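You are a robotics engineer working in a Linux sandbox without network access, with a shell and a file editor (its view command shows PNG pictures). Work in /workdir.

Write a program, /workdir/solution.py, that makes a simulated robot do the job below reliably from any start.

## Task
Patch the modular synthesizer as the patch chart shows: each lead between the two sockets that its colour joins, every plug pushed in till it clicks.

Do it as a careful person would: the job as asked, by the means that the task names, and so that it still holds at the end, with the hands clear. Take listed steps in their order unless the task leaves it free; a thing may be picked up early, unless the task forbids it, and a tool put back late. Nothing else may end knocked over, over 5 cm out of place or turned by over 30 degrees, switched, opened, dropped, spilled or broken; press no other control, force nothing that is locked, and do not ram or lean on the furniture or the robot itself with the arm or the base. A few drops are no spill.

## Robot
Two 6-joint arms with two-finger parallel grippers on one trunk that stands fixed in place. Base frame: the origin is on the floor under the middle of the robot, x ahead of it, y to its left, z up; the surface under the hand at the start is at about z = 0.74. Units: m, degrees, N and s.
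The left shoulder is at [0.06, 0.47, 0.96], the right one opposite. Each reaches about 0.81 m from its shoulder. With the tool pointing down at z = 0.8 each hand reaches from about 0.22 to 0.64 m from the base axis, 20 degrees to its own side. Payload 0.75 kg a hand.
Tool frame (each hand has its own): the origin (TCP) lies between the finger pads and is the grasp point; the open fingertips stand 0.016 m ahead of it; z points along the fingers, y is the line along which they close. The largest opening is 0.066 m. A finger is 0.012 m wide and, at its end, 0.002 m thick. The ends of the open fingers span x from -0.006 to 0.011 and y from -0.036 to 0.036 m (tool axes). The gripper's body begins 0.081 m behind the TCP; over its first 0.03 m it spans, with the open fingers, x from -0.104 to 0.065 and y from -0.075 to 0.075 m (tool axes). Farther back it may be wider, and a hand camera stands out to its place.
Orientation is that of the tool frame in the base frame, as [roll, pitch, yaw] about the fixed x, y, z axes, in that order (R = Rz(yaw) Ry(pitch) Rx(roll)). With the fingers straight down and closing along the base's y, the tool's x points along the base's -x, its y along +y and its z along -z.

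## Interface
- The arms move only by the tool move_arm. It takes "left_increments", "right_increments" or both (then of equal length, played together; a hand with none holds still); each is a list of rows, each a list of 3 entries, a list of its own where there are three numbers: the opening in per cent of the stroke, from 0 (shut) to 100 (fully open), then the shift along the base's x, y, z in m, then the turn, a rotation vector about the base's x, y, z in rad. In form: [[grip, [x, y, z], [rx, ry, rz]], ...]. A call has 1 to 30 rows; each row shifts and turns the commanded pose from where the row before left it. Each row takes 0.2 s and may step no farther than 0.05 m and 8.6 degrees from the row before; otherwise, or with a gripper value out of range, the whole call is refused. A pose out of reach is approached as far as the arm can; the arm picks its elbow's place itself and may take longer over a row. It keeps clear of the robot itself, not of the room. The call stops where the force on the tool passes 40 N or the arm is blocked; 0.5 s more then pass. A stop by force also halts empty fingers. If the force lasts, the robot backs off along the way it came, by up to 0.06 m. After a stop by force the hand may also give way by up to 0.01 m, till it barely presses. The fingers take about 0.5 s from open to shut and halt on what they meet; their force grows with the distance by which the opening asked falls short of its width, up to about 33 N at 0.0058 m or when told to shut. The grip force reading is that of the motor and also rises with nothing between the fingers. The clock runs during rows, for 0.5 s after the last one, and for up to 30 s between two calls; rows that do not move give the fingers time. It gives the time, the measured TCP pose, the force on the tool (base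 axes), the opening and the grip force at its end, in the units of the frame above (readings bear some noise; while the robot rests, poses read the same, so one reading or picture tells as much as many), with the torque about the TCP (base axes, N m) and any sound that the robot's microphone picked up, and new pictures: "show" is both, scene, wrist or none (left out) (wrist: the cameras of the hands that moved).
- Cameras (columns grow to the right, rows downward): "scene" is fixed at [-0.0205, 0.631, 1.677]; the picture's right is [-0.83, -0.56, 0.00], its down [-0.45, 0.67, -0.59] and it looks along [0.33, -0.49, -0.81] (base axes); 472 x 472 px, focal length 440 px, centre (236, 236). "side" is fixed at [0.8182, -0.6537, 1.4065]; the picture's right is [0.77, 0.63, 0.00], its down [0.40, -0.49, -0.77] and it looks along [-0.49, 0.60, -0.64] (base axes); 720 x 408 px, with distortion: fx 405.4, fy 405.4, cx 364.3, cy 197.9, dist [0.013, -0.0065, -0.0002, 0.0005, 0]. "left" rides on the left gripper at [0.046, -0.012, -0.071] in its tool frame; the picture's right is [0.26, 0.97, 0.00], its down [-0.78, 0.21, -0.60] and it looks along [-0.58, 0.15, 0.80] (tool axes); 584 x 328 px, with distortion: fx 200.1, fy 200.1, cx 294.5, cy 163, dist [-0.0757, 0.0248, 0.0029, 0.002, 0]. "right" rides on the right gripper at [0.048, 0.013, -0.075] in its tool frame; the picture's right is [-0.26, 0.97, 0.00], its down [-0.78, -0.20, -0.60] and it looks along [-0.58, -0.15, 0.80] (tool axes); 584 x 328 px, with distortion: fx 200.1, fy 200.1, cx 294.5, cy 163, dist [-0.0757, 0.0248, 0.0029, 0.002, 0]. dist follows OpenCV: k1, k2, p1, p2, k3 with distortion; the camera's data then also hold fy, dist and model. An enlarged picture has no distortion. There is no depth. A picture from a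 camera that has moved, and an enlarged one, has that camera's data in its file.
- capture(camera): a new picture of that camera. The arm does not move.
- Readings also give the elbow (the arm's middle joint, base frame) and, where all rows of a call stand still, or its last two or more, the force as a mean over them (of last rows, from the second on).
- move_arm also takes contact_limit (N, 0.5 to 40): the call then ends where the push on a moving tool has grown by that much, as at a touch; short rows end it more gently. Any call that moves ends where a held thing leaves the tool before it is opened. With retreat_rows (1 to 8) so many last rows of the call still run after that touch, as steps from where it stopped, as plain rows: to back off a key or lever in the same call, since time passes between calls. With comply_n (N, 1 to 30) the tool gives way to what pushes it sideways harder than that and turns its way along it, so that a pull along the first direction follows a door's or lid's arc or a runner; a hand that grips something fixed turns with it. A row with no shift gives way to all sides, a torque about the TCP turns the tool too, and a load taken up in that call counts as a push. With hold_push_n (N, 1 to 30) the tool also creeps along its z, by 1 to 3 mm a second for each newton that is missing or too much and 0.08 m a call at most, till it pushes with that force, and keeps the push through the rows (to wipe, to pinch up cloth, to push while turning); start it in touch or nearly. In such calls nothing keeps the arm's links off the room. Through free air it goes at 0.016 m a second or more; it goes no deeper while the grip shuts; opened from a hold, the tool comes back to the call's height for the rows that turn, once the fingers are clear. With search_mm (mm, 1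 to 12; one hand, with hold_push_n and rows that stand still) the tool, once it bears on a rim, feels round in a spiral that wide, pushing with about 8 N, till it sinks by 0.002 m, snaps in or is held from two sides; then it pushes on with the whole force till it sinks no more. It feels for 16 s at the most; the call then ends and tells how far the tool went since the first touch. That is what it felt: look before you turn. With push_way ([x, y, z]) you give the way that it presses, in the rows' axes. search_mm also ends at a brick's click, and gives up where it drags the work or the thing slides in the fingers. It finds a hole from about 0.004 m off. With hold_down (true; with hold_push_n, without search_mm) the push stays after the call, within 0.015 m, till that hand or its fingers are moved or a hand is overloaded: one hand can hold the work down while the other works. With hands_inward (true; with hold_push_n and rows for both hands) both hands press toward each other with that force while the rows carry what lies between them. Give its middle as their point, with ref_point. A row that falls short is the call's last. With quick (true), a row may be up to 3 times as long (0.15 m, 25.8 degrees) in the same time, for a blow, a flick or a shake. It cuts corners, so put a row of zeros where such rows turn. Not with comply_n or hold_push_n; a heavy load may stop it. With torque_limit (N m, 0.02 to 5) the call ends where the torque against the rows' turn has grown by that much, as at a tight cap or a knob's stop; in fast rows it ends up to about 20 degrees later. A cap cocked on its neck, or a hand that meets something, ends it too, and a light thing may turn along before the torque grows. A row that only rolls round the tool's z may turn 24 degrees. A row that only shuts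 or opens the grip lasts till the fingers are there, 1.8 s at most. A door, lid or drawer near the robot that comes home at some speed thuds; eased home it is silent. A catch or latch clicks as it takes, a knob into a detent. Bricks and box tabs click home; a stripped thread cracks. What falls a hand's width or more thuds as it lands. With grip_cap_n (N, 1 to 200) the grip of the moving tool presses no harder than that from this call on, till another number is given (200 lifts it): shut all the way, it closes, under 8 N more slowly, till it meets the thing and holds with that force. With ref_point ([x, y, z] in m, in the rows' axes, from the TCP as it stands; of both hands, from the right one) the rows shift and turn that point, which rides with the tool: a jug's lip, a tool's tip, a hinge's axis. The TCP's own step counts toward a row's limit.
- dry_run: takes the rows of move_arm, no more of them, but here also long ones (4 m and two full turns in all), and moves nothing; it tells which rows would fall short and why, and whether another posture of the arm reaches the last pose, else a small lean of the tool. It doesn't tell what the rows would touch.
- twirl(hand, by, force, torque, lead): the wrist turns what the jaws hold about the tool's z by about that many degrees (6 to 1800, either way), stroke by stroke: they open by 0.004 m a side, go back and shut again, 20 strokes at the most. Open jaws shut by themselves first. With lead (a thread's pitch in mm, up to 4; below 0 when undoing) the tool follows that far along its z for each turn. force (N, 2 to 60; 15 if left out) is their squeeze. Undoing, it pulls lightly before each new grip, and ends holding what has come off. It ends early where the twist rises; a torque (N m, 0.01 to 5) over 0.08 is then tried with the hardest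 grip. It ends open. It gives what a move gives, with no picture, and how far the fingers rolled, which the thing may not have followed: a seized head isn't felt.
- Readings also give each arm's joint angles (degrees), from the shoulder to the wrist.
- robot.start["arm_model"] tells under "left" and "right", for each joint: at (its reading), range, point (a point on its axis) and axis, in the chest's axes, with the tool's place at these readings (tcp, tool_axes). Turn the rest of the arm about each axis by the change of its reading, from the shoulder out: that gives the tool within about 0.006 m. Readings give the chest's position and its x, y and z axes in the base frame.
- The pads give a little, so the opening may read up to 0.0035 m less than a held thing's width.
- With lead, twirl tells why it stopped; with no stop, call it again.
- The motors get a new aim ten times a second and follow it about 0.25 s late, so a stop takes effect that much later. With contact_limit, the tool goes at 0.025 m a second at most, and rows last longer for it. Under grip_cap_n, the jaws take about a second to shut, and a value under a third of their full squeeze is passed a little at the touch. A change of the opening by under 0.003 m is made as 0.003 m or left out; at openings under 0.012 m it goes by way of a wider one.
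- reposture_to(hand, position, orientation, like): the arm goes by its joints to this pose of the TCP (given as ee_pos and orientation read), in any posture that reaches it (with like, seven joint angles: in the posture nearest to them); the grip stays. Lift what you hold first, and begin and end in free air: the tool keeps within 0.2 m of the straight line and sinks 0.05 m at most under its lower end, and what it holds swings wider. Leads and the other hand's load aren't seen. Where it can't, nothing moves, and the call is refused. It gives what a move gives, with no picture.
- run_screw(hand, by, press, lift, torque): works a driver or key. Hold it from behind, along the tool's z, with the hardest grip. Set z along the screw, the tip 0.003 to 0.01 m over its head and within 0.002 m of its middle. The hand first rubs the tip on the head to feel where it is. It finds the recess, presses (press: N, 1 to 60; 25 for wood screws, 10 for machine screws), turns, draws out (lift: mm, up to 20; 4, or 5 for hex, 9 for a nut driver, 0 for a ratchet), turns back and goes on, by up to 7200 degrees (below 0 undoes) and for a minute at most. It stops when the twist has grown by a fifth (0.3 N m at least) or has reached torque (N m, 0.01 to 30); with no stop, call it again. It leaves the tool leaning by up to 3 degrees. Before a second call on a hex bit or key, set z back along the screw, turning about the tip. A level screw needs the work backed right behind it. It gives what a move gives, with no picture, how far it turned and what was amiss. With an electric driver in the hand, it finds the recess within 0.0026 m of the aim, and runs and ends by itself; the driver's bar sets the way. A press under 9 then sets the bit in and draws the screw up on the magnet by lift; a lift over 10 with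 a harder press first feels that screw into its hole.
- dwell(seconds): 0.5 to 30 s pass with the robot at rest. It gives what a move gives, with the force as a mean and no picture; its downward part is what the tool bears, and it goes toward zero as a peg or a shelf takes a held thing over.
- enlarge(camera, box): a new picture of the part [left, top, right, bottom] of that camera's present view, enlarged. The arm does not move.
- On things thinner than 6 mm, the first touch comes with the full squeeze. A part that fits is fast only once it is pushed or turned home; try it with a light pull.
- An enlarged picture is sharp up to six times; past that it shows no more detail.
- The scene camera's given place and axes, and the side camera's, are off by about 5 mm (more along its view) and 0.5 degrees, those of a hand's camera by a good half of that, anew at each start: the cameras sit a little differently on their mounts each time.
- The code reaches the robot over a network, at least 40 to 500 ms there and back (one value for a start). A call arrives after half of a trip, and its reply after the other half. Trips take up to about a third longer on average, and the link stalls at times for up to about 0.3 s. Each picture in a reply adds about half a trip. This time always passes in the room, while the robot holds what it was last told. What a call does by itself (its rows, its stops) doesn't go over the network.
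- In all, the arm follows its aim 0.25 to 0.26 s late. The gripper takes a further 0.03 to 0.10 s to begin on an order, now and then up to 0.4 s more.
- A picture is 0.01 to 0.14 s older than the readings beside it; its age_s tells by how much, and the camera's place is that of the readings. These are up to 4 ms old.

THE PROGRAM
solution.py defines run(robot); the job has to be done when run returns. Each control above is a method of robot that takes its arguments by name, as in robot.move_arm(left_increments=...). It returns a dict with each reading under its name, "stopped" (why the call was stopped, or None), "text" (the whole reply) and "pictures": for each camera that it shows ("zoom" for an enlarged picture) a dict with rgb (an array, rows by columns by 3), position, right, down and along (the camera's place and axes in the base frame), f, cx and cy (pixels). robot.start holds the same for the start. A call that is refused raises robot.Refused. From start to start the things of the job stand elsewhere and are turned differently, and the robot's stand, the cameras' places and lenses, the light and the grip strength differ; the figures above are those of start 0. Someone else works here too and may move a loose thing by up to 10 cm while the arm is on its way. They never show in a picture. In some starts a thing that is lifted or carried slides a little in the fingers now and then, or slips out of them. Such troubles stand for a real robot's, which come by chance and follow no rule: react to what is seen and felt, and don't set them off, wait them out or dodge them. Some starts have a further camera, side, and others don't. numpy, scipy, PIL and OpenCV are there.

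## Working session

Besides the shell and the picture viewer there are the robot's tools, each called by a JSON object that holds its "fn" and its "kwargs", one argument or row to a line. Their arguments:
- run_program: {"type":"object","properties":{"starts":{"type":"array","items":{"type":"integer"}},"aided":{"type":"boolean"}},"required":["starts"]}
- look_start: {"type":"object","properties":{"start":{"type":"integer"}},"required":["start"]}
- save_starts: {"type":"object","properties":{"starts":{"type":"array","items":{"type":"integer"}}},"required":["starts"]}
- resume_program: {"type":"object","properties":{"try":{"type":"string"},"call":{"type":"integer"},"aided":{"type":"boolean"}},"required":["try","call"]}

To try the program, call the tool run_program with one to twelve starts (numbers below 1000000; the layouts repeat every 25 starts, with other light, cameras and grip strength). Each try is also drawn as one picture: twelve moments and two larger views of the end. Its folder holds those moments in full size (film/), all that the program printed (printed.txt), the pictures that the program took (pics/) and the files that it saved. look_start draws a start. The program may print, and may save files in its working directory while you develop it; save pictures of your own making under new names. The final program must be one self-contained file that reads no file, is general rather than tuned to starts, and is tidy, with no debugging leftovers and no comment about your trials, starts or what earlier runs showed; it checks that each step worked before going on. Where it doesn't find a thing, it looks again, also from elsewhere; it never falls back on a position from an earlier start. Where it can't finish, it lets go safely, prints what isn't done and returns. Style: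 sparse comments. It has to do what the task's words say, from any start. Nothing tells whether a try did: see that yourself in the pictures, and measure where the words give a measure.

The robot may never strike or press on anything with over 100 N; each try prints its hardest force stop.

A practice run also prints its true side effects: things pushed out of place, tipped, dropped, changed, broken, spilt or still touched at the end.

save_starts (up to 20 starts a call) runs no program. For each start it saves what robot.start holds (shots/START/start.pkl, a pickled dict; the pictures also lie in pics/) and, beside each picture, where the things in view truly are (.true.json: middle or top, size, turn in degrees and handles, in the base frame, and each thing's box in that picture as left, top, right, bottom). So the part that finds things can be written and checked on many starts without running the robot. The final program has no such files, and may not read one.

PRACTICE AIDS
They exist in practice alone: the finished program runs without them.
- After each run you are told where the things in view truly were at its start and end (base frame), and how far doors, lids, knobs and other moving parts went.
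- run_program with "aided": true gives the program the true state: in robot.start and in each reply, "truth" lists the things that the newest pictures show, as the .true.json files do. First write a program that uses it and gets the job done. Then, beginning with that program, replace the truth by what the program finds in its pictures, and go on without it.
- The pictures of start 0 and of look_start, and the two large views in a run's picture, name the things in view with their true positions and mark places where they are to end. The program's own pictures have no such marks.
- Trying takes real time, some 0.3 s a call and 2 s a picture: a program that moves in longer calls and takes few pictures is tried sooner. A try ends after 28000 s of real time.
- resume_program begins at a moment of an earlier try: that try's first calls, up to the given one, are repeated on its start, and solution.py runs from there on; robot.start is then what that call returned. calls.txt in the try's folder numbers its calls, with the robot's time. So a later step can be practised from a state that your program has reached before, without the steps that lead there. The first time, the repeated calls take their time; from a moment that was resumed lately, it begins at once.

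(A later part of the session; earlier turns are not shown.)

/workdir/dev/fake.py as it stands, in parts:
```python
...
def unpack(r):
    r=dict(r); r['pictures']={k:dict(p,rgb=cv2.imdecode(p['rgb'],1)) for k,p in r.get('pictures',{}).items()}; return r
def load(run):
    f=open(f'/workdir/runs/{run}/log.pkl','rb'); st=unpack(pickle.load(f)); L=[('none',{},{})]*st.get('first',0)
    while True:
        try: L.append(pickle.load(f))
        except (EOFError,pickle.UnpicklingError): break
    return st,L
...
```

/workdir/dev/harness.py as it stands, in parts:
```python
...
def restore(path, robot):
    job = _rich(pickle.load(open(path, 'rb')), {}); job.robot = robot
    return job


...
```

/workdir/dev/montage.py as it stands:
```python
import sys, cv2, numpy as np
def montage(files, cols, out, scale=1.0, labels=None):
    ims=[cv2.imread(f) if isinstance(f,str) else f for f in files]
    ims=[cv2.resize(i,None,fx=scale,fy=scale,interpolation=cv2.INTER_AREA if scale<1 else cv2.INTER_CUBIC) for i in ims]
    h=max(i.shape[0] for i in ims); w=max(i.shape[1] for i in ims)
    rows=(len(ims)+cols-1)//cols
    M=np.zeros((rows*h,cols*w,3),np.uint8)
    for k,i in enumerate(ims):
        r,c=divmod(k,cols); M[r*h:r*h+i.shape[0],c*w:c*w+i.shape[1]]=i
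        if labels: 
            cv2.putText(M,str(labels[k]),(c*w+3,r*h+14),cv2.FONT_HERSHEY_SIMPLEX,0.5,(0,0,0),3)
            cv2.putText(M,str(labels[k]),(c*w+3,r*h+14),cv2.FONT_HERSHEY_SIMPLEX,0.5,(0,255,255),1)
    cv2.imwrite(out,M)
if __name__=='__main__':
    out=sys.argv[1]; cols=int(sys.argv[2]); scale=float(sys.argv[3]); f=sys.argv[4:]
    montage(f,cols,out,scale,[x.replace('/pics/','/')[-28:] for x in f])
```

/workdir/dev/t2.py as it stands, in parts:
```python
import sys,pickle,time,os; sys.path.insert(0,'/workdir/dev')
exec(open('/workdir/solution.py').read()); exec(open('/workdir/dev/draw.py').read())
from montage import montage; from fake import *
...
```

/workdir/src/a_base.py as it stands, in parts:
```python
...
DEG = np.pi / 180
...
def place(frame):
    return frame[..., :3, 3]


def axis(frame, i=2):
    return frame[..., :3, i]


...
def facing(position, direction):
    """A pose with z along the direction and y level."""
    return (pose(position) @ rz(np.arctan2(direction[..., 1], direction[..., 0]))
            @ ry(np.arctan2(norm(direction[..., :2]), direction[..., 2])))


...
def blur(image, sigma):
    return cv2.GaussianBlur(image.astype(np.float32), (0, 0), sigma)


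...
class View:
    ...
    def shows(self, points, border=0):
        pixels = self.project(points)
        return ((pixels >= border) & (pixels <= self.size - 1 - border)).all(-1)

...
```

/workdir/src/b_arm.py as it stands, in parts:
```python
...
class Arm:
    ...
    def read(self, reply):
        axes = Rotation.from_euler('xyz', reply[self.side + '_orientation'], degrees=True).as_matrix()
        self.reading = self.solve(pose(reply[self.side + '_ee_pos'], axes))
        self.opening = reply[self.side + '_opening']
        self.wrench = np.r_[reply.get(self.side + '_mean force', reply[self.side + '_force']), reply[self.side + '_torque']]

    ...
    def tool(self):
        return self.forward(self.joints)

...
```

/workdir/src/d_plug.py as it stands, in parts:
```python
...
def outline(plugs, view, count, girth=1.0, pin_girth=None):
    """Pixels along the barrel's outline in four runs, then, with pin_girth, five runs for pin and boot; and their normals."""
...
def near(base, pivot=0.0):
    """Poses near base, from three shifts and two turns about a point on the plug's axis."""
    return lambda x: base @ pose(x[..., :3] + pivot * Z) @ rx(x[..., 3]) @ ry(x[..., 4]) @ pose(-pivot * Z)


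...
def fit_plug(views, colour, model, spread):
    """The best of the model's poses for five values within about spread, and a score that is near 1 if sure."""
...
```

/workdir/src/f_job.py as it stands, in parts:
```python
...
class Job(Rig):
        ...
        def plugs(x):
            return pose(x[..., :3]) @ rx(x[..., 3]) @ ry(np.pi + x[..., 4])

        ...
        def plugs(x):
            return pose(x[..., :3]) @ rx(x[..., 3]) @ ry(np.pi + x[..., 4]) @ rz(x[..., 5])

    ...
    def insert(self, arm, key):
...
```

```bash
cd /workdir; cat dev/harness.py dev/resume.py dev/fake.py dev/pics.py dev/build.py dev/x12.py; ls runs
```

```text
# ======== development harness ========
import pickle, time, traceback, os
np.set_printoptions(precision=2, suppress=True, linewidth=220)


def _pack(reply):
    out = dict(reply)
    out['pictures'] = {k: dict(p, rgb=cv2.imencode('.png', np.ascontiguousarray(p['rgb']))[1]) for k, p in reply.get('pictures', {}).items()}
    return out


class Recorder:
    def __init__(self, robot):
        self.inner, self.start, self.Refused, self.n, self.time = robot, robot.start, robot.Refused, globals().get('FIRST', 0), 0
        self.file = open('log.pkl', 'wb'); pickle.dump(dict(_pack(robot.start), first=self.n), self.file)
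        self.last = robot.start

    def __getattr__(self, name):
        def call(**k):
            r = getattr(self.inner, name)(**k); self.n += 1
            pickle.dump((name, k, _pack(r)), self.file); self.file.flush()
            self.time = r.get('time', self.time); self.last = r
            x = [l for l in r['text'].split('\n') if not l.startswith(('left_', 'right_', 'chest', 'time', 'left joints', 'right joints', 'truth'))]
            if x and name == 'move_arm': note('#', r['stopped'], [l[:400] for l in x])
            return r
        return call


_REC = [None]
def note(*a):
    r = _REC[0]
    line = ' '.join([('[%d %.0fs]' % (r.n, r.time)) if r else ''] + [('%.2f' % x) if isinstance(x, float) else str(x) for x in a])
    with open('notes.txt', 'a') as f: f.write(line + '\n')
    if os.environ.get('ECHO'): print(line)


def checkpoint(job):
    if not hasattr(job.robot, 'file'): return
    r = job.robot; job.robot = None
    pickle.dump({k: v for k, v in job.__dict__.items()} if False else _plain(job), open('state_%d.pkl' % r.n, 'wb')); job.robot = r
    note('checkpoint')


def _plain(x, memo=None):
    memo = {} if memo is None else memo
    if id(x) in memo: return memo[id(x)]
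    if type(x).__module__ == Rig.__module__:
        out = memo[id(x)] = {'__class__': type(x).__name__}
        out.update({k: _plain(v, memo) for k, v in x.__dict__.items() if k != 'rgb'}); return out
    if isinstance(x, list): return [_plain(v, memo) for v in x]
    if isinstance(x, dict): return {k: _plain(v, memo) for k, v in x.items()}
    return x


def _rich(x, memo):
    if id(x) in memo: return memo[id(x)]
    if isinstance(x, dict) and '__class__' in x:
        out = memo[id(x)] = object.__new__(globals()[x['__class__']])
        out.__dict__.update({k: _rich(v, memo) for k, v in x.items() if k != '__class__'}); return out
    if isinstance(x, list): return [_rich(v, memo) for v in x]
    if isinstance(x, dict): return {k: _rich(v, memo) for k, v in x.items()}
    return x


def restore(path, robot):
    job = _rich(pickle.load(open(path, 'rb')), {}); job.robot = robot
    return job


def snap(job, point, half=0.2):
    if not hasattr(job.robot, 'file'): return
    """Outside pictures for the developer."""
    for cam in (['side'] if 'side' in _CAMS else ['scene']):
        v = View(_CAMS[cam], camera_pose(_CAMS[cam])); u = v.project(np.array([point]))[0]; r = v.f[0] * half / norm(point - place(v.pose))
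        box = np.r_[np.clip(u - r, 0, v.size - 10), np.clip(u + r, 10, v.size)].astype(int).tolist()
        p = job.robot.enlarge(camera=cam, box=box)['pictures']['zoom']
        cv2.imwrite('snap_%03d_%s.jpg' % (job.robot.n, cam), p['rgb'][..., ::-1])


_CAMS = {}
def run(robot):
    _REC[0] = rec = robot if type(robot).__name__ in ('Replay', 'Sim') else Recorder(robot)
    _CAMS.update(robot.start['pictures'] if 'CAMS' not in globals() else CAMS)
    try:
        experiment(rec)
    except Exception:
        note(traceback.format_exc()); print(traceback.format_exc()[-600:])
"""python3 dev/resume.py RUN N [extra code]: build a solution that goes on from a checkpoint"""
import sys,os,glob,pickle
run,n=sys.argv[1],int(sys.argv[2]); body=sys.argv[3] if len(sys.argv)>3 else 'J.work()'
assert os.path.exists(f'/workdir/runs/{run}/state_{n}.pkl')
root=sorted(d for d in glob.glob('/workdir/runs/*_'+run.split('_')[1]) if os.path.exists(d+'/log.pkl') and not pickle.load(open(d+'/log.pkl','rb')).get('first') and len(pickle.load(open(d+'/log.pkl','rb'))['pictures'])>2)[0]
open('/tmp/xr.py','w').write(f"""FIRST={n}
CAMS={{k:dict(p,rgb=cv2.imdecode(p['rgb'],1)) for k,p in pickle.load(open('{root}/log.pkl','rb'))['pictures'].items()}}
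def experiment(robot):
    J=restore('/workdir/runs/{run}/state_{n}.pkl',robot)
    {body}
""")
os.system('python3 /workdir/dev/build.py /tmp/xr.py')
"""A crude kinematic stand-in for the robot and a replayer of logs."""
import pickle, numpy as np, cv2
def unpack(r):
    r=dict(r); r['pictures']={k:dict(p,rgb=cv2.imdecode(p['rgb'],1)) for k,p in r.get('pictures',{}).items()}; return r
def load(run):
    f=open(f'/workdir/runs/{run}/log.pkl','rb'); st=unpack(pickle.load(f)); L=[('none',{},{})]*st.get('first',0)
    while True:
        try: L.append(pickle.load(f))
        except (EOFError,pickle.UnpicklingError): break
    return st,L
class End(BaseException): pass
class Replay:
    is_replay=True
    class Refused(Exception): pass
    def __init__(s,run,n=0,stop=None): s.start,s.L=load(run); s.n=n; s.time=0; s.stop=stop or len(s.L); s.last=s.start
    def __getattr__(s,name):
        def call(**k):
            if s.n>=s.stop: raise End('end of log')
            nm,kk,r=s.L[s.n]; s.n+=1
            if nm!=name: raise End(f'call {s.n}: log has {nm}, asked {name}')
            s.time=r.get('time',s.time); s.last=unpack(r); return s.last
        return call
"""python3 dev/pics.py run first last [cols scale] : montage of the pictures of those calls"""
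import sys; sys.path.insert(0,'/workdir/dev')
from fake import *; from montage import montage
st,L=load(sys.argv[1]); sel=[]
for part in sys.argv[2].split(','):
    a,_,b=part.partition('-'); sel+=range(int(a),int(b or a)+1)
ims=[];lab=[]
for i in sel:
    if i>len(L): break
    n,k,r=L[i-1]
    for c,p in unpack(r)['pictures'].items():
        im=p['rgb'][...,::-1].copy()
        if im.shape[0]>330: im=cv2.resize(im,None,fx=328/im.shape[0],fy=328/im.shape[0],interpolation=cv2.INTER_AREA)
        ims.append(im[:,:584]); lab.append(f"{i} {k.get('camera',c)}")
montage(ims,int(sys.argv[3]) if len(sys.argv)>3 else 3,'/workdir/view/m1.png',float(sys.argv[4]) if len(sys.argv)>4 else 0.8,lab)
import sys,glob
parts=sorted(glob.glob('/workdir/src/[a-z]_*.py'))
s=''.join(open(f).read() for f in parts)
if len(sys.argv)>1:
    s=s.replace('def run(robot):','def real_run(robot):')+open('/workdir/dev/harness.py').read()+'\n'+open(sys.argv[1]).read()
else:
    s='\n'.join(l for l in s.split('\n') if not l.rstrip().endswith('#dev'))
open('/workdir/solution.py','w').write(s); compile(s,'solution.py','exec'); print(len(s.split('\n')),'lines')
def experiment(robot):
    T=[t for t in robot.start['truth'] if t['name'].endswith('plug')]
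    J=Job(robot); J.calibrate()
    note('panel',place(J.panel)*1000,[a.offset/DEG for a in J.arms])
    J.patch=J.read_chart(); checkpoint(J)
    a=J.left
    if abs(T[0]['centre'][0]*1000%2)<5:
      for x,y in [(x,0.0) for x in (0.3,0.27,0.24,0.21,0.18,0.15,0.12,0.06,0)]+[(0.1,0.15),(0.1,-0.05)]:
        p=place(a.forward(a.command))
        r=robot.dry_run(left_increments=[[50,[0,-0.2,0.03],[0,0,0]],[50,(np.array([x,y,0.99])-p-[0,-0.2,0.03]).tolist(),[0,0,0]],[50,[0,0,-0.24],[0,0,0]]])
        note('probe',x,y,r['text'][:260].replace('\n',' '))
    for a in J.arms:
        a.grip=STROKE
        for x in (0.46,0.61):
            J.look(a,np.array([x,place(J.panel)[1]+0.36*a.sign,J.table]),0.38,azimuth=0,tilt=5*DEG,aim=-16*DEG)
        for c in COLOURS:
            P=np.array([t['centre'] for t in T if t['name'].startswith(c)])
            if len(P) and (P[0,1]-place(J.panel)[1])*a.sign>0:
                J.look(a,P.mean(0),0.2,tilt=8*DEG,aim=-15*DEG); J.zoom(a,P,0.05)
        J.park(a)
    pickle.dump(T,open('plugs.pkl','wb'))
003_start1
004_start11
004_start2
005_start11
006_start0
006_start11
006_start4
006_start7
007_start0
007_start11
008_start11
009_start11
010_start11
011_start11
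012_start11
013_start11
014_start0
014_start13
014_start16
014_start20
014_start21
014_start4
014_start6
014_start7
```

```bash
cd /workdir; python3 dev/pics.py 014_start4 24-36; ls runs/014_start4/pics | head -60; grep -v "   miss" runs/014_start4/notes.txt
```

```text
000_left.json
000_left.png
000_right.json
000_right.png
000_scene.json
000_scene.png
000_side.json
000_side.png
004_scene.json
004_scene.png
005_left.json
005_left.png
006_left.json
006_left.png
008_left.json
008_left.png
009_left.json
009_left.png
011_left.json
011_left.png
012_left.json
012_left.png
014_left.json
014_left.png
015_left.json
015_left.png
020_right.json
020_right.png
021_right.json
021_right.png
023_right.json
023_right.png
024_right.json
024_right.png
026_right.json
026_right.png
027_right.json
027_right.png
029_right.json
029_right.png
030_right.json
030_right.png
032_right.json
032_right.png
034_right.json
034_right.png
037_left.json
037_left.png
040_right.json
040_right.png
043_left.json
043_left.png
046_right.json
046_right.png
048_left.json
048_left.png
051_right.json
051_right.png
[24 86s] panel [434.17 -94.83 801.44] [array([ 1.08, -0.65,  0.63, -3.41, -0.96,  0.91]), array([-0.41, -0.34,  0.11,  0.72,  0.13, -3.17])]
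[25 89s] chart contrast -0.30706492
[25 89s] chart [ 0.74 -0.16  0.74] None
[27 96s] chart contrast -0.35379583
[27 96s] chart [ 0.74 -0.15  0.74] None
[29 103s] chart contrast -0.34362656
[29 103s] chart [ 0.75 -0.16  0.74] None
[31 110s] chart contrast -0.386273
[31 110s] chart [ 0.75 -0.16  0.74] None
[33 118s] chart contrast -0.3491719
[33 118s] chart [ 0.74 -0.16  0.74] None
[35 126s] chart contrast -0.3361175
[35 126s] chart [ 0.74 -0.15  0.74] None
[36 129s] Traceback (most recent call last):
  File "solution.py", line 1454, in run
    experiment(rec)
    ~~~~~~~~~~^^^^^
  File "solution.py", line 1462, in experiment
    J.patch=J.read_chart(); checkpoint(J)
            ~~~~~~~~~~~~^^
  File "solution.py", line 892, in read_chart
    raise Failed('the chart could not be read')
<run_path>.Failed: the chart could not be read
```

View /workdir/view/m1.png

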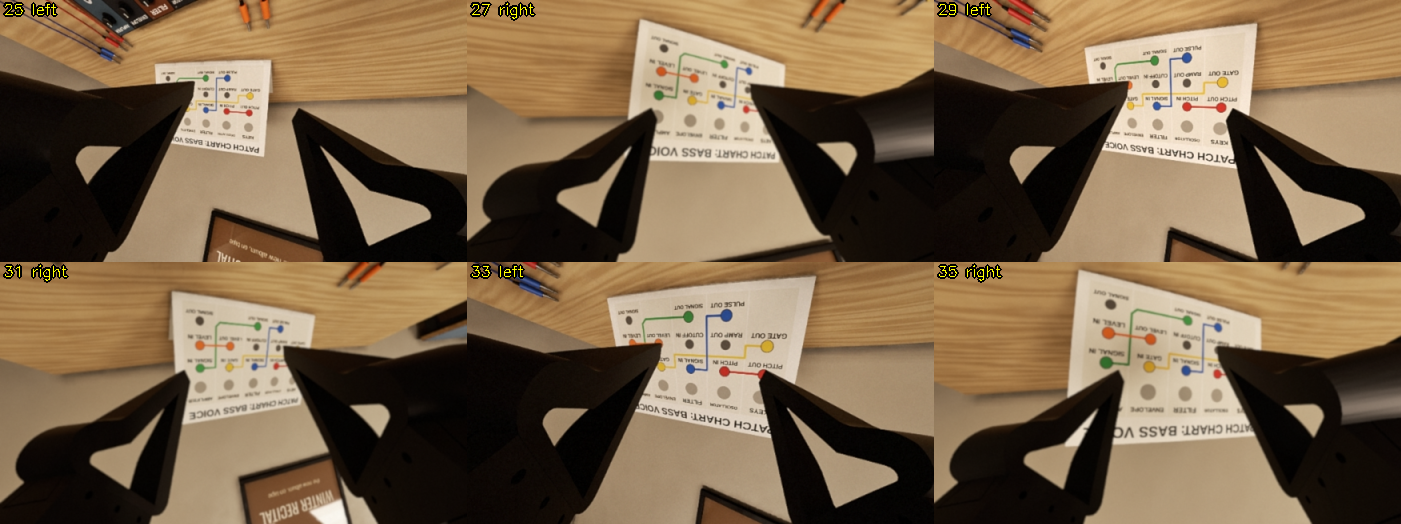

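```bash
cd /workdir; grep -v "   miss" runs/014_start0/notes.txt | cut -c1-200 | head -30; python3 dev/pics.py 014_start0 37-70 4 0.7
```

```text
[23 83s] panel [430.82  23.87 800.18] [array([-1.12, -0.09,  0.18,  1.05, -2.3 , -1.25]), array([-0.28,  0.72, -0.69, -1.53,  2.37,  2.  ])]
[24 86s] chart contrast -0.41542813
[24 86s] chart [0.58 0.   0.74] {'red': [(0, 0), (1, 0)], 'yellow': [(0, 1), (3, 0)], 'blue': [(1, 2), (2, 0)], 'green': [(2, 2), (4, 0)], 'orange': [(3, 1), (4, 1)]}
[25 89s] checkpoint
[26 89s] probe 0.30 0.00 every row is in reach
[27 89s] probe 0.27 0.00 every row is in reach
[28 89s] probe 0.24 0.00 every row is in reach
[29 89s] probe 0.21 0.00 left hand would fall short: row 3 (row 3: the arm would meet the robot's body; short by 0.015 m and 0.0 degrees; no clear posture reaches the last pose from here; it does with
[30 89s] probe 0.18 0.00 left hand would fall short: row 3 (row 3: the arm would meet the robot's body; short by 0.103 m and 0.0 degrees; no clear posture reaches the last pose from here)
[31 89s] probe 0.15 0.00 left hand would fall short: row 3 (row 3: the arm would meet the robot's body; short by 0.104 m and 0.0 degrees; no clear posture reaches the last pose from here)
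[32 89s] probe 0.12 0.00 left hand would fall short: row 3 (row 3: the arm would meet the robot's body; short by 0.104 m and 0.0 degrees; no clear posture reaches the last pose from here)
[33 89s] probe 0.06 0.00 left hand would fall short: row 3 (row 3: the arm would meet the robot's body; short by 0.103 m and 0.0 degrees; no clear posture reaches the last pose from here)
[34 89s] probe 0 0.00 left hand would fall short: row 3 (row 3: the arm would meet the robot's body; short by 0.104 m and 0.0 degrees; no clear posture reaches the last pose from here)
[35 89s] probe 0.10 0.15 left hand would fall short: row 3 (row 3: the arm would meet the robot's body; short by 0.103 m and 0.0 degrees; no clear posture reaches the last pose from here)
[36 89s] probe 0.10 -0.05 left hand would fall short: row 3 (row 3: the arm would meet the robot's body; short by 0.103 m and 0.0 degrees; no clear posture reaches the last pose from here)
```

View /workdir/view/m1.png

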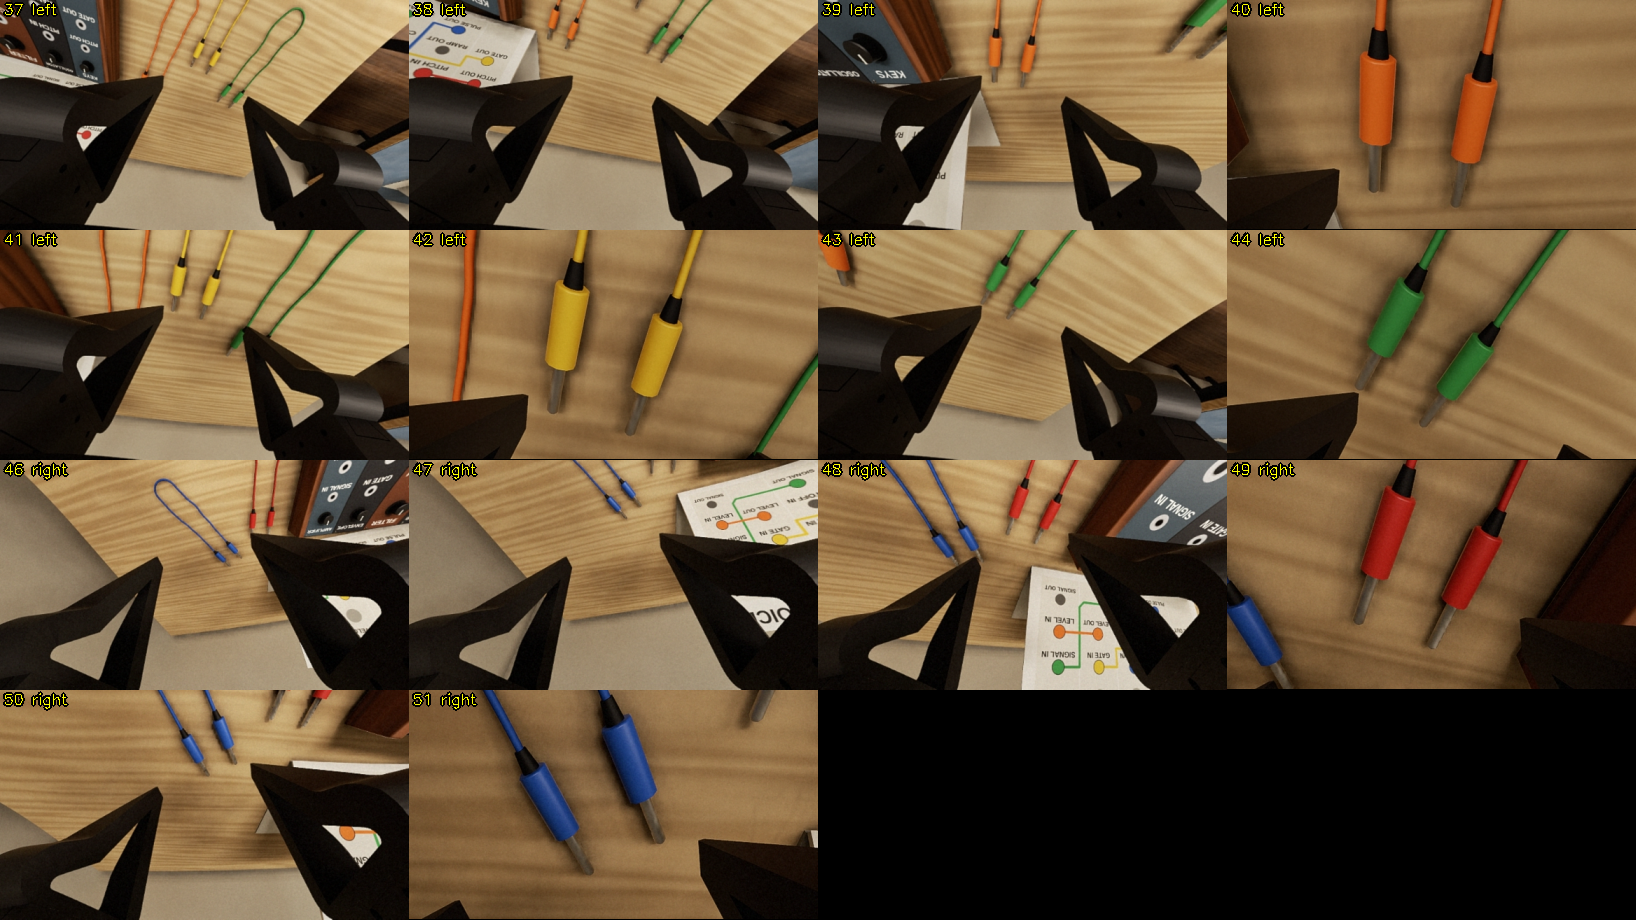

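```bash
cd /workdir; cat dev/draw.py dev/truths.py | head -60; python3 - <<'E'
import pickle
T=pickle.load(open('runs/014_start0/plugs.pkl','rb'))
print(T[0]); print(len(T))
E
python3 -c "import matplotlib; print(matplotlib.__version__)"; python3 -c "import sklearn"; nproc; free -g; ls shots | wc -l; ls shots/0 shots/0/pics
```

```text
def draw_plug(view,plug,im=None,s=1,col=(255,255,0)):
    if im is None: im=cv2.resize(view.rgb[...,::-1].copy(),None,fx=s,fy=s,interpolation=cv2.INTER_CUBIC)
    px,n=outline(plug,view,12,1,1); px=px.reshape(-1,2); n=n.reshape(-1,2)
    for k,p in enumerate(px):
        if np.isfinite(p).all() and abs(p).max()<5000:
            f=lambda p: tuple((((p+.5)*s-.5)*16).astype(int).tolist())
            cv2.circle(im,f(p),14,col,-1,cv2.LINE_AA,4)
            if k%12==6: cv2.line(im,f(p),f(p+6*n[k]),col,1,cv2.LINE_AA,4)
    return im
import json, glob, pickle, numpy as np
def things(s):
    out={}
    for f in glob.glob(f'/workdir/shots/{s}/pics/*.true.json'):
        for t in json.load(open(f))['things']:
            out[(t['name'],tuple(t.get('centre',t.get('top',[0]))))]=t
    return out
if __name__=='__main__':
    names=set()
    for s in range(25):
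        T=things(s); st=pickle.load(open(f'/workdir/shots/{s}/start.pkl','rb'))
        print('start',s,list(st['pictures']),st['left_ee_pos'],st['right_ee_pos'],st['chest position'], st['arm_model']['left']['point'][1], 'f',st['pictures']['left']['f'],st['pictures']['left']['rgb'].shape)
        for k in sorted(T):
            t=T[k]; names.add(k[0])
            if 'lead' in k[0]: continue
            print('    ',k,t.get('yaw'),t.get('tilt'),t.get('size') if 'plug' not in k[0] else '')
    print(names)
{'name': 'red synthesizer plug', 'centre': [0.489, -0.205, 0.747], 'size': [0.015, 0.015, 0.076], 'yaw': 83.0, 'tilt': 90, 'foot_top_z': [0.74, 0.755]}
10
2
               total        used        free      shared  buff/cache   available
Mem:               3           0           3           0           0           3
Swap:              0           0           0
25
shots/0:
pics
start.pkl

shots/0/pics:
000_left.json
000_left.png
000_left.true.json
000_right.json
000_right.png
000_right.true.json
000_scene.json
000_scene.png
000_scene.true.json
000_side.json
000_side.png
000_side.true.jsonTraceback (most recent call last):
  File "<string>", line 1, in <module>
    import matplotlib; print(matplotlib.__version__)
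    ^^^^^^^^^^^^^^^^^
ModuleNotFoundError: No module named 'matplotlib'
Traceback (most recent call last):
  File "<string>", line 1, in <module>
    import sklearn
ModuleNotFoundError: No module named 'sklearn'
```

```bash
cd /workdir; cat > dev/lib.py <<'E'
"""from lib import *: all of src plus the harness, for offline work"""
import glob,sys,os,pickle
sys.path.insert(0,'/workdir/dev')
exec(''.join(open(f).read() for f in sorted(glob.glob('/workdir/src/[a-z]_*.py'))).replace('def run(robot):','def real_run(robot):'))
exec(open('/workdir/dev/harness.py').read())
exec(open('/workdir/dev/draw.py').read())
from fake import load,unpack,Replay,End
from montage import montage
def note(*a):
    if os.environ.get('ECHO'): print(*[('%.2f' % x) if isinstance(x, float) else str(x) for x in a])
def state(run,n=None):
    ns=sorted(int(f.split('_')[-1][:-4]) for f in glob.glob(f'/workdir/runs/{run}/state_*.pkl'))
    n=ns[0] if n is None else max([m for m in ns if m<=n] or ns[:1])
    return restore(f'/workdir/runs/{run}/state_{n}.pkl',None)
def views(run,J=None,first=0):
    """(call number, arm side, View, zoomed) of all wrist pictures"""
    st,L=load(run); J=J or state(run)
    for i,(n,k,r) in enumerate(L,1):
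        if 'left_ee_pos' in r:
            for a in J.arms: a.read(r)
        if i<first: continue
        for c,p in unpack(r)['pictures'].items():
            side=k['camera'] if c=='zoom' else c
            if side in('left','right'):
                a=getattr(J,side); yield i,side,View(p,a.tool@a.mount),c=='zoom'
def true_plug(t):
    d=np.array([np.sin(t['yaw']*DEG),-np.cos(t['yaw']*DEG),0]); 
    return d
E
cat > dev/c1.py <<'E'
from lib import *
out=[];ims=[]
for s in (0,6,7,16,21):
    run=f'014_start{s}'; T=pickle.load(open(f'runs/{run}/plugs.pkl','rb')); J=state(run)
    for i,side,v,z in views(run,J,26):
        if not z: continue
        for t in T:
            c=t['name'].split()[0]; p=np.array(t['centre'])
            if not v.shows(p,60): continue
            plug,sc=fit_plug([v],c,near(facing(p,X)),[0.002,0.02,0.02,3.3,0.1])
            print(s,i,c,((place(plug)+0.01*axis(plug)-p)*1000).round(1),axis(plug).round(2),t['yaw'],round(sc,2))
            if sc>0.7:
                px,n=outline(plug,v,12); m=np.zeros(v.rgb.shape[:2],np.uint8); cv2.fillConvexPoly(m,cv2.convexHull(px.reshape(-1,2).astype(np.int32)),1)
                m=cv2.erode(m,np.ones((7,7))); out.append((s,i,side,c,blur(v.rgb,0.7)[m>0],plug))
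pickle.dump(out,open('dev/barrel_px.pkl','wb'))
E
python3 dev/c1.py
```

```text
0 40 orange [ 5.5 -5.6  0.2] [ 0.96 -0.28  0.02] 74.0 1.17
0 40 orange [ 4.6 -5.9  0.5] [ 0.96 -0.28  0.01] 74.0 1.16
0 42 yellow [ 6.5 -4.3  0.4] [ 0.98 -0.21  0.01] 79.0 1.15
0 42 yellow [ 6.3 -4.6  0.4] [ 0.98 -0.2   0.01] 79.0 1.15
0 44 green [ 8.  -5.7  0.5] [ 0.97 -0.26  0.01] 76.0 1.19
0 44 green [ 7.8 -5.1  0.2] [ 0.97 -0.26  0.02] 76.0 1.19
0 49 red [-2.  -6.1  0.1] [ 0.99 -0.14  0.01] 83.0 1.19
0 49 red [-2.2 -5.6 -0.4] [ 0.99 -0.13  0.01] 83.0 1.09
0 51 blue [-3.9 -8.  -0.4] [0.88 0.47 0.  ] 119.0 1.01
0 51 blue [-4.3 -7.5 -0.1] [ 0.88  0.47 -0.  ] 119.0 1.12
6 40 orange [ 3.7 -1.5 -0.4] [ 1.   -0.07 -0.02] 86.0 1.17
6 40 orange [ 3.5 -2.1  0.6] [ 0.99 -0.1   0.02] 84.0 1.15
6 42 yellow [ 5.2 -3.2  0.2] [0.93 0.37 0.02] 112.0 1.18
6 42 yellow [ 4.7 -3.4  0.5] [0.93 0.38 0.02] 112.0 1.16
6 44 green [ 7.3 -4.3 -0.5] [ 0.94 -0.34  0.01] 70.0 1.22
6 44 green [ 7.6 -3.6 -0.4] [ 0.94 -0.34  0.01] 70.0 1.21
6 49 red [-0.2 -1.6  0.6] [ 0.93 -0.37  0.02] 69.0 1.18
6 49 red [-0.1 -1.8  0.4] [ 0.93 -0.37  0.02] 69.0 1.18
6 51 blue [-0.7 -2.3  0.3] [ 0.88 -0.47  0.01] 63.0 1.17
6 51 blue [-1.2 -2.4  0. ] [ 0.88 -0.48  0.02] 63.0 1.18
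7 40 orange [ 4.8 -3.   0.2] [ 0.78 -0.62 -0.  ] 52.0 1.11
7 40 orange [ 4.2 -2.7 -0.1] [ 0.78 -0.62  0.01] 52.0 1.08
7 42 yellow [ 6.5 -4.4  0.4] [0.92 0.4  0.02] 114.0 1.18
7 42 yellow [ 6.1 -4.6  0.6] [0.92 0.4  0.02] 114.0 1.18
7 44 green [ 5.8 -2.8 -0.3] [ 0.99 -0.14  0.01] 83.0 1.18
7 44 green [ 5.7 -2.4 -0.4] [ 0.99 -0.14  0.01] 83.0 1.18
7 49 red [ 1.9 -4.1  0.5] [ 0.88 -0.48  0.03] 63.0 1.21
7 49 red [ 1.2 -3.4  0.7] [ 0.88 -0.47  0.02] 63.0 1.21
7 51 blue [ 0.4 -2.   0.5] [ 0.84 -0.54  0.02] 59.0 1.17
7 51 blue [ 0.1 -2.3  0.3] [ 0.84 -0.54  0.02] 59.0 1.13
16 42 orange [ 3.8 -3.7  0.7] [ 0.99 -0.16  0.02] 81.0 1.18
16 42 orange [ 3.4 -3.8  1. ] [ 0.99 -0.16  0.03] 81.0 1.12
16 44 yellow [ 2.4 -2.9  0.9] [0.83 0.56 0.02] 124.0 1.01
16 44 yellow [ 3.1 -2.7  0.6] [0.83 0.56 0.01] 124.0 1.19
16 46 green [ 4.8 -4.6  0.9] [ 0.9  -0.43  0.03] 65.0 1.2
16 46 green [ 4.  -4.4  1. ] [ 0.9  -0.42  0.03] 65.0 1.2
16 51 red [-1.1 -4.1  0.1] [0.89 0.46 0.02] 118.0 1.07
16 51 red [-0.7 -3.5 -0.3] [0.93 0.37 0.01] 112.0 1.18
16 53 blue [-1.1 -4.   0.2] [1.   0.01 0.01] 91.0 1.15
16 53 blue [-1.8 -4.   0.2] [1.   0.03 0.02] 92.0 1.07
21 40 orange [-5.4  7.7  0.2] [0.97 0.25 0.01] -77.0 1.08
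21 40 orange [-4.5  7.9 -0. ] [ 0.98 -0.17 -0.02] -100.0 1.18
21 42 yellow [-6.5  7.6  0.1] [0.95 0.32 0.01] 107.0 1.08
21 42 yellow [-6.6  8.1  0.4] [0.98 0.2  0.01] 100.0 1.17
21 42 orange [-5.6  8.5  0. ] [ 0.97  0.23 -0.02] -77.0 0.49
21 44 green [-9.2  9.1 -0.1] [ 0.93 -0.38  0.01] 67.0 1.19
21 44 green [-7.4  8.5 -0.5] [ 0.93 -0.37  0.01] 67.0 1.09
21 49 red [4.4 8.3 0.7] [1.   0.01 0.02] 90.0 1.14
21 49 red [5.5 9.  0. ] [1.   0.02 0.02] 90.0 1.19
21 51 blue [6.3 8.2 0.9] [ 0.98 -0.21  0.01] 77.0 1.14
21 51 blue [ 7.8  8.1 -0.1] [ 0.98 -0.21  0.02] 77.0 1.17
```

```bash
cd /workdir; cat > dev/c2.py <<'E'
from lib import *
D=pickle.load(open('dev/barrel_px.pkl','rb'))
# plots: for each colour, other channels against the strongest
W=400; ims=[]
cols={0:(255,0,0),6:(0,160,0),7:(0,0,255),16:(0,160,200),21:(200,0,200)}
for c,(a,b,d) in dict(red=(0,1,2),orange=(0,1,2),yellow=(0,1,2),green=(1,0,2),blue=(2,1,0)).items():
    for ch in (b,d):
        im=np.full((W,W,3),255,np.uint8)
        for g in range(0,256,50): cv2.line(im,(int(g*1.5),0),(int(g*1.5),W),(220,220,220)); cv2.line(im,(0,W-1-int(g*1.5)),(W,W-1-int(g*1.5)),(220,220,220))
        for s,i,side,cc,px,_ in D:
            if cc==c:
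                for p in px[::3]: im[W-1-int(p[ch]*1.5),int(p[a]*1.5)]=cols[s]
        cv2.putText(im,f'{c} {"RGB"[ch]} vs {"RGB"[a]}',(5,15),0,0.5,(0,0,0)); ims.append(im)
cv2.imwrite('view/m1.png',np.vstack([np.hstack(ims[0::2]),np.hstack(ims[1::2])])[::1,::1])
E
python3 dev/c2.py
```

```text
(no output)
```

View /workdir/view/m1.png

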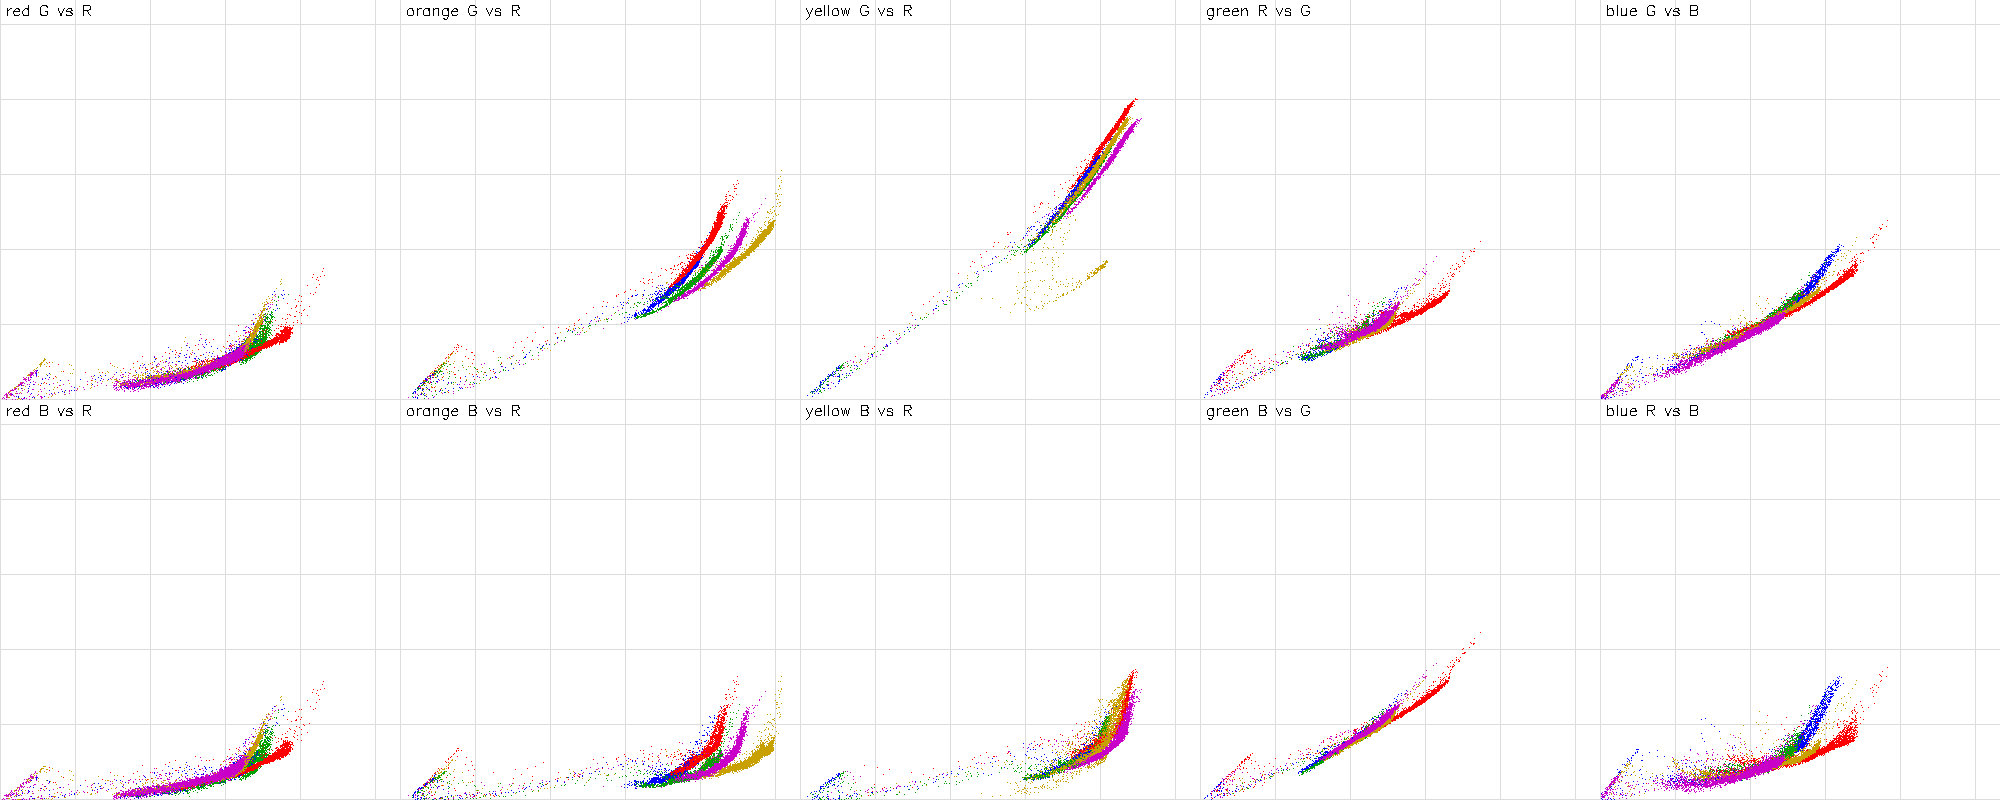

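```bash
cd /workdir; grep -v "   miss" runs/013_start11/notes.txt | cut -c1-220 | sed -n 1,60p; python3 dev/pics.py 013_start11 36-62 3 0.9
```

```text
[24 85s] chart contrast -0.40792257
[24 85s] chart [0.7  0.02 0.74] {'red': [(0, 0), (1, 0)], 'yellow': [(0, 1), (3, 0)], 'blue': [(1, 2), (2, 0)], 'green': [(2, 2), (4, 0)], 'orange': [(3, 1), (4, 1)]}
[25 89s] checkpoint
[26 90s]    spot orange [465.02 138.79 721.9 ] [ 0.97 -0.11 -0.23] 0.38
[26 90s]    spot orange [486.3  161.03 746.23] [ 1.   -0.01 -0.09] 0.33
[26 90s]    spot orange [448.82 166.97 758.65] [ 0.1  -0.62 -0.78] 0.17
[26 90s]    spot orange [443.87 168.99 762.56] [-0.1  -0.68 -0.73] 0.43
[26 90s]    spot orange [551.52 167.33 732.91] [ 0.88 -0.22 -0.42] 0.39
[26 90s]    spot orange [545.78 171.24 738.62] [0.98 0.2  0.09] 0.38
[26 90s]    spot green [535.89 408.81 745.61] [ 0.88 -0.48 -0.03] 1.05
[26 90s]    spot green [556.77 447.   745.55] [ 0.87 -0.5  -0.01] 1.01
[28 98s]    spot red [ 500.68 -262.77  746.08] [ 0.89  0.46 -0.  ] 1.10
[28 98s]    spot red [ 526.41 -298.21  745.91] [ 0.84  0.54 -0.03] 1.09
[28 98s]    spot blue [ 476.39 -437.28  745.37] [ 0.92 -0.38 -0.02] 0.84
[28 98s]    spot blue [ 497.16 -388.84  745.43] [ 0.93 -0.35 -0.05] 0.80
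[34 111s]    spot orange [445.72 167.47 761.66] [1.   0.02 0.05] 0.42
[34 111s]    spot orange [401.02 162.58 760.04] [ 0.26 -0.63 -0.73] 0.64
[34 111s]    spot yellow [400.88 365.71 745.85] [ 0.82 -0.57 -0.02] 0.83
[34 111s]    spot yellow [375.54 328.87 745.77] [ 0.81 -0.58  0.01] 0.84
[38 119s]    spot orange [463.74 178.1  777.67] [-0.53 -0.65 -0.55] 0.33
[38 119s]    spot orange [463.48 177.76 777.33] [-0.51 -0.65 -0.56] 0.32
[38 119s]    spot orange [482.15 249.36 745.82] [ 1.   -0.06 -0.08] 0.76
[38 119s]    spot orange [462.87 302.96 769.14] [ 0.98 -0.15 -0.1 ] 0.46
[39 123s]    spot orange [480.52 292.59 765.24] [ 0.96 -0.08 -0.26] 0.56
[39 123s]    spot orange [477.16 252.06 771.12] [ 0.74 -0.17 -0.65] 0.55
[39 123s]    spot orange [484.08 190.03 773.88] [ 0.92 -0.06 -0.39] 0.20
[39 123s]    spot orange [413.29 180.23 764.07] [ 0.09 -0.41 -0.91] 0.07
[39 123s]    spot orange [398.68 180.16 765.29] [ 0.06 -0.41 -0.91] 0.56
[39 123s]    spot orange [404.7  179.23 764.16] [ 0.09 -0.4  -0.91] 0.07
[39 123s]    spot orange [460.11 180.09 758.93] [ 0.23 -0.39 -0.89] 0.33
[39 123s]    spot orange [442.23 184.92 770.75] [ 0.21 -0.39 -0.9 ] 0.41
[43 135s]    spot orange [486.02 291.31 745.58] [ 1.   -0.07 -0.01] 1.01
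[43 135s]    spot orange [482.54 247.   745.69] [ 0.99 -0.05 -0.13] 1.02
[43 135s] pick plan [  0.04 -83.93] [10.22 33.43] 0.02 0.20 0 [-22.1   53.28  75.6    2.35  46.1  -19.74]
[43 135s] pick plan [ -0.06 -86.34] [13.1  30.71] 0.02 0.66 0 [-25.56  60.49  61.02  -1.74  62.01 -21.94]
[45 139s] close [479.97 247.62 744.79] 738.43 [ 0.99 -0.09  0.07] 0.95
[45 139s] pick plan [ -0.18 -84.45] [ 8.57 34.37] 0.02 0.15 0 [-27.66  53.42  75.64   5.08  42.28 -25.93]
[48 144s] at pick [-0.    0.54 -0.56] [-5.   3.3  2.4]
[49 145s] gripped 4.70 [37.91 -0.59  5.81]
[51 147s] in hand left [37.93  0.2   6.24] -80.89 0.10 change [ 2.57  0.26 -0.05] [-0.1   3.58 -0.  ] 1.10 4.70
[51 147s] in hand left [37.89  0.22  6.4 ] -80.87 0.08 change [0.15 0.26 0.07] [-0.08  0.02 -0.  ] 1.10 4.70
[51 147s] checkpoint
[51 147s] insert plan left (3, 1) [55.05 25.03] 0.00 [-55.08  63.91  42.92   2.85  48.26  -6.47]
[51 147s] insert plan right (3, 1) [-42.15  23.7 ] 0.00 [48.08 47.52 74.05 -0.65 34.73  1.37]
[51 147s] insert plan left (4, 1) [61.01 37.76] 0.17 [-57.42  71.15  33.13   1.41  37.97  -2.24]
[51 147s] insert plan right (4, 1) [-35.87  21.1 ] 0.02 [42.86 41.75 84.01 -1.3  33.15  2.94]
[51 147s] handover plan [342.71  94.26 914.42] [   7.25    6.89 -203.3   -44.62] 0.23 [-78.85  56.04  78.06  71.14  91.42  53.77] [62.69 54.   42.99  1.93 57.25 19.05]
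[53 156s] in hand left [37.7   0.11  6.62] -81.12 0.11 change [0.2  0.17 0.29] [-0.11 -0.23  0.  ] 1.07 4.70
[55 161s] taker sees [ 2.16 -0.1  -2.09] [ 1.14 -0.18 -0.  ] 1.02
[57 164s] at handover [ 0.49  0.37 -1.12] [ -5.7 -10.   -0.7] [-0.1 -1.   0.9]
[58 165s] gripped 13.70 [ 4.82 -0.35  8.79]
[60 167s] # None ["left hand out of reach, approached as far as the arm can: row 1 (row 1: the arm would meet the robot's body; short by 0.005 m and 0.0 degrees)"]
[61 167s] in hand right [ 5.03 -0.04  8.64] 24.29 -0.36 change [ 0.24 -0.03 -0.05] [0.36 0.6  0.  ] 0.37 13.70
[61 167s] in hand right [ 5.05 -0.03  8.62] 24.27 -0.36 change [ 0.02 -0.03 -0.02] [ 0.36 -0.02 -0.  ] 0.37 13.70
[61 167s] in hand right [ 5.08 -0.04  8.58] 24.25 -0.38 change [ 0.04 -0.03 -0.02] [ 0.38 -0.02 -0.  ] 0.37 13.70
[61 167s] in hand right [ 5.08 -0.03  8.59] 24.24 -0.38 change [-0.   -0.03  0.  ] [ 0.38 -0.01 -0.  ] 0.37 13.70
[61 167s] TROUBLE the plug was not seen in the right hand
[62 167s] checkpoint
[62 167s] insert plan left (3, 1) [55.05 25.03] 0.00 [-55.08  63.91  42.92   2.85  48.26  -6.47]
[62 167s] insert plan right (3, 1) [-42.15  23.7 ] 0.00 [48.08 47.52 74.05 -0.65 34.73  1.37]
```

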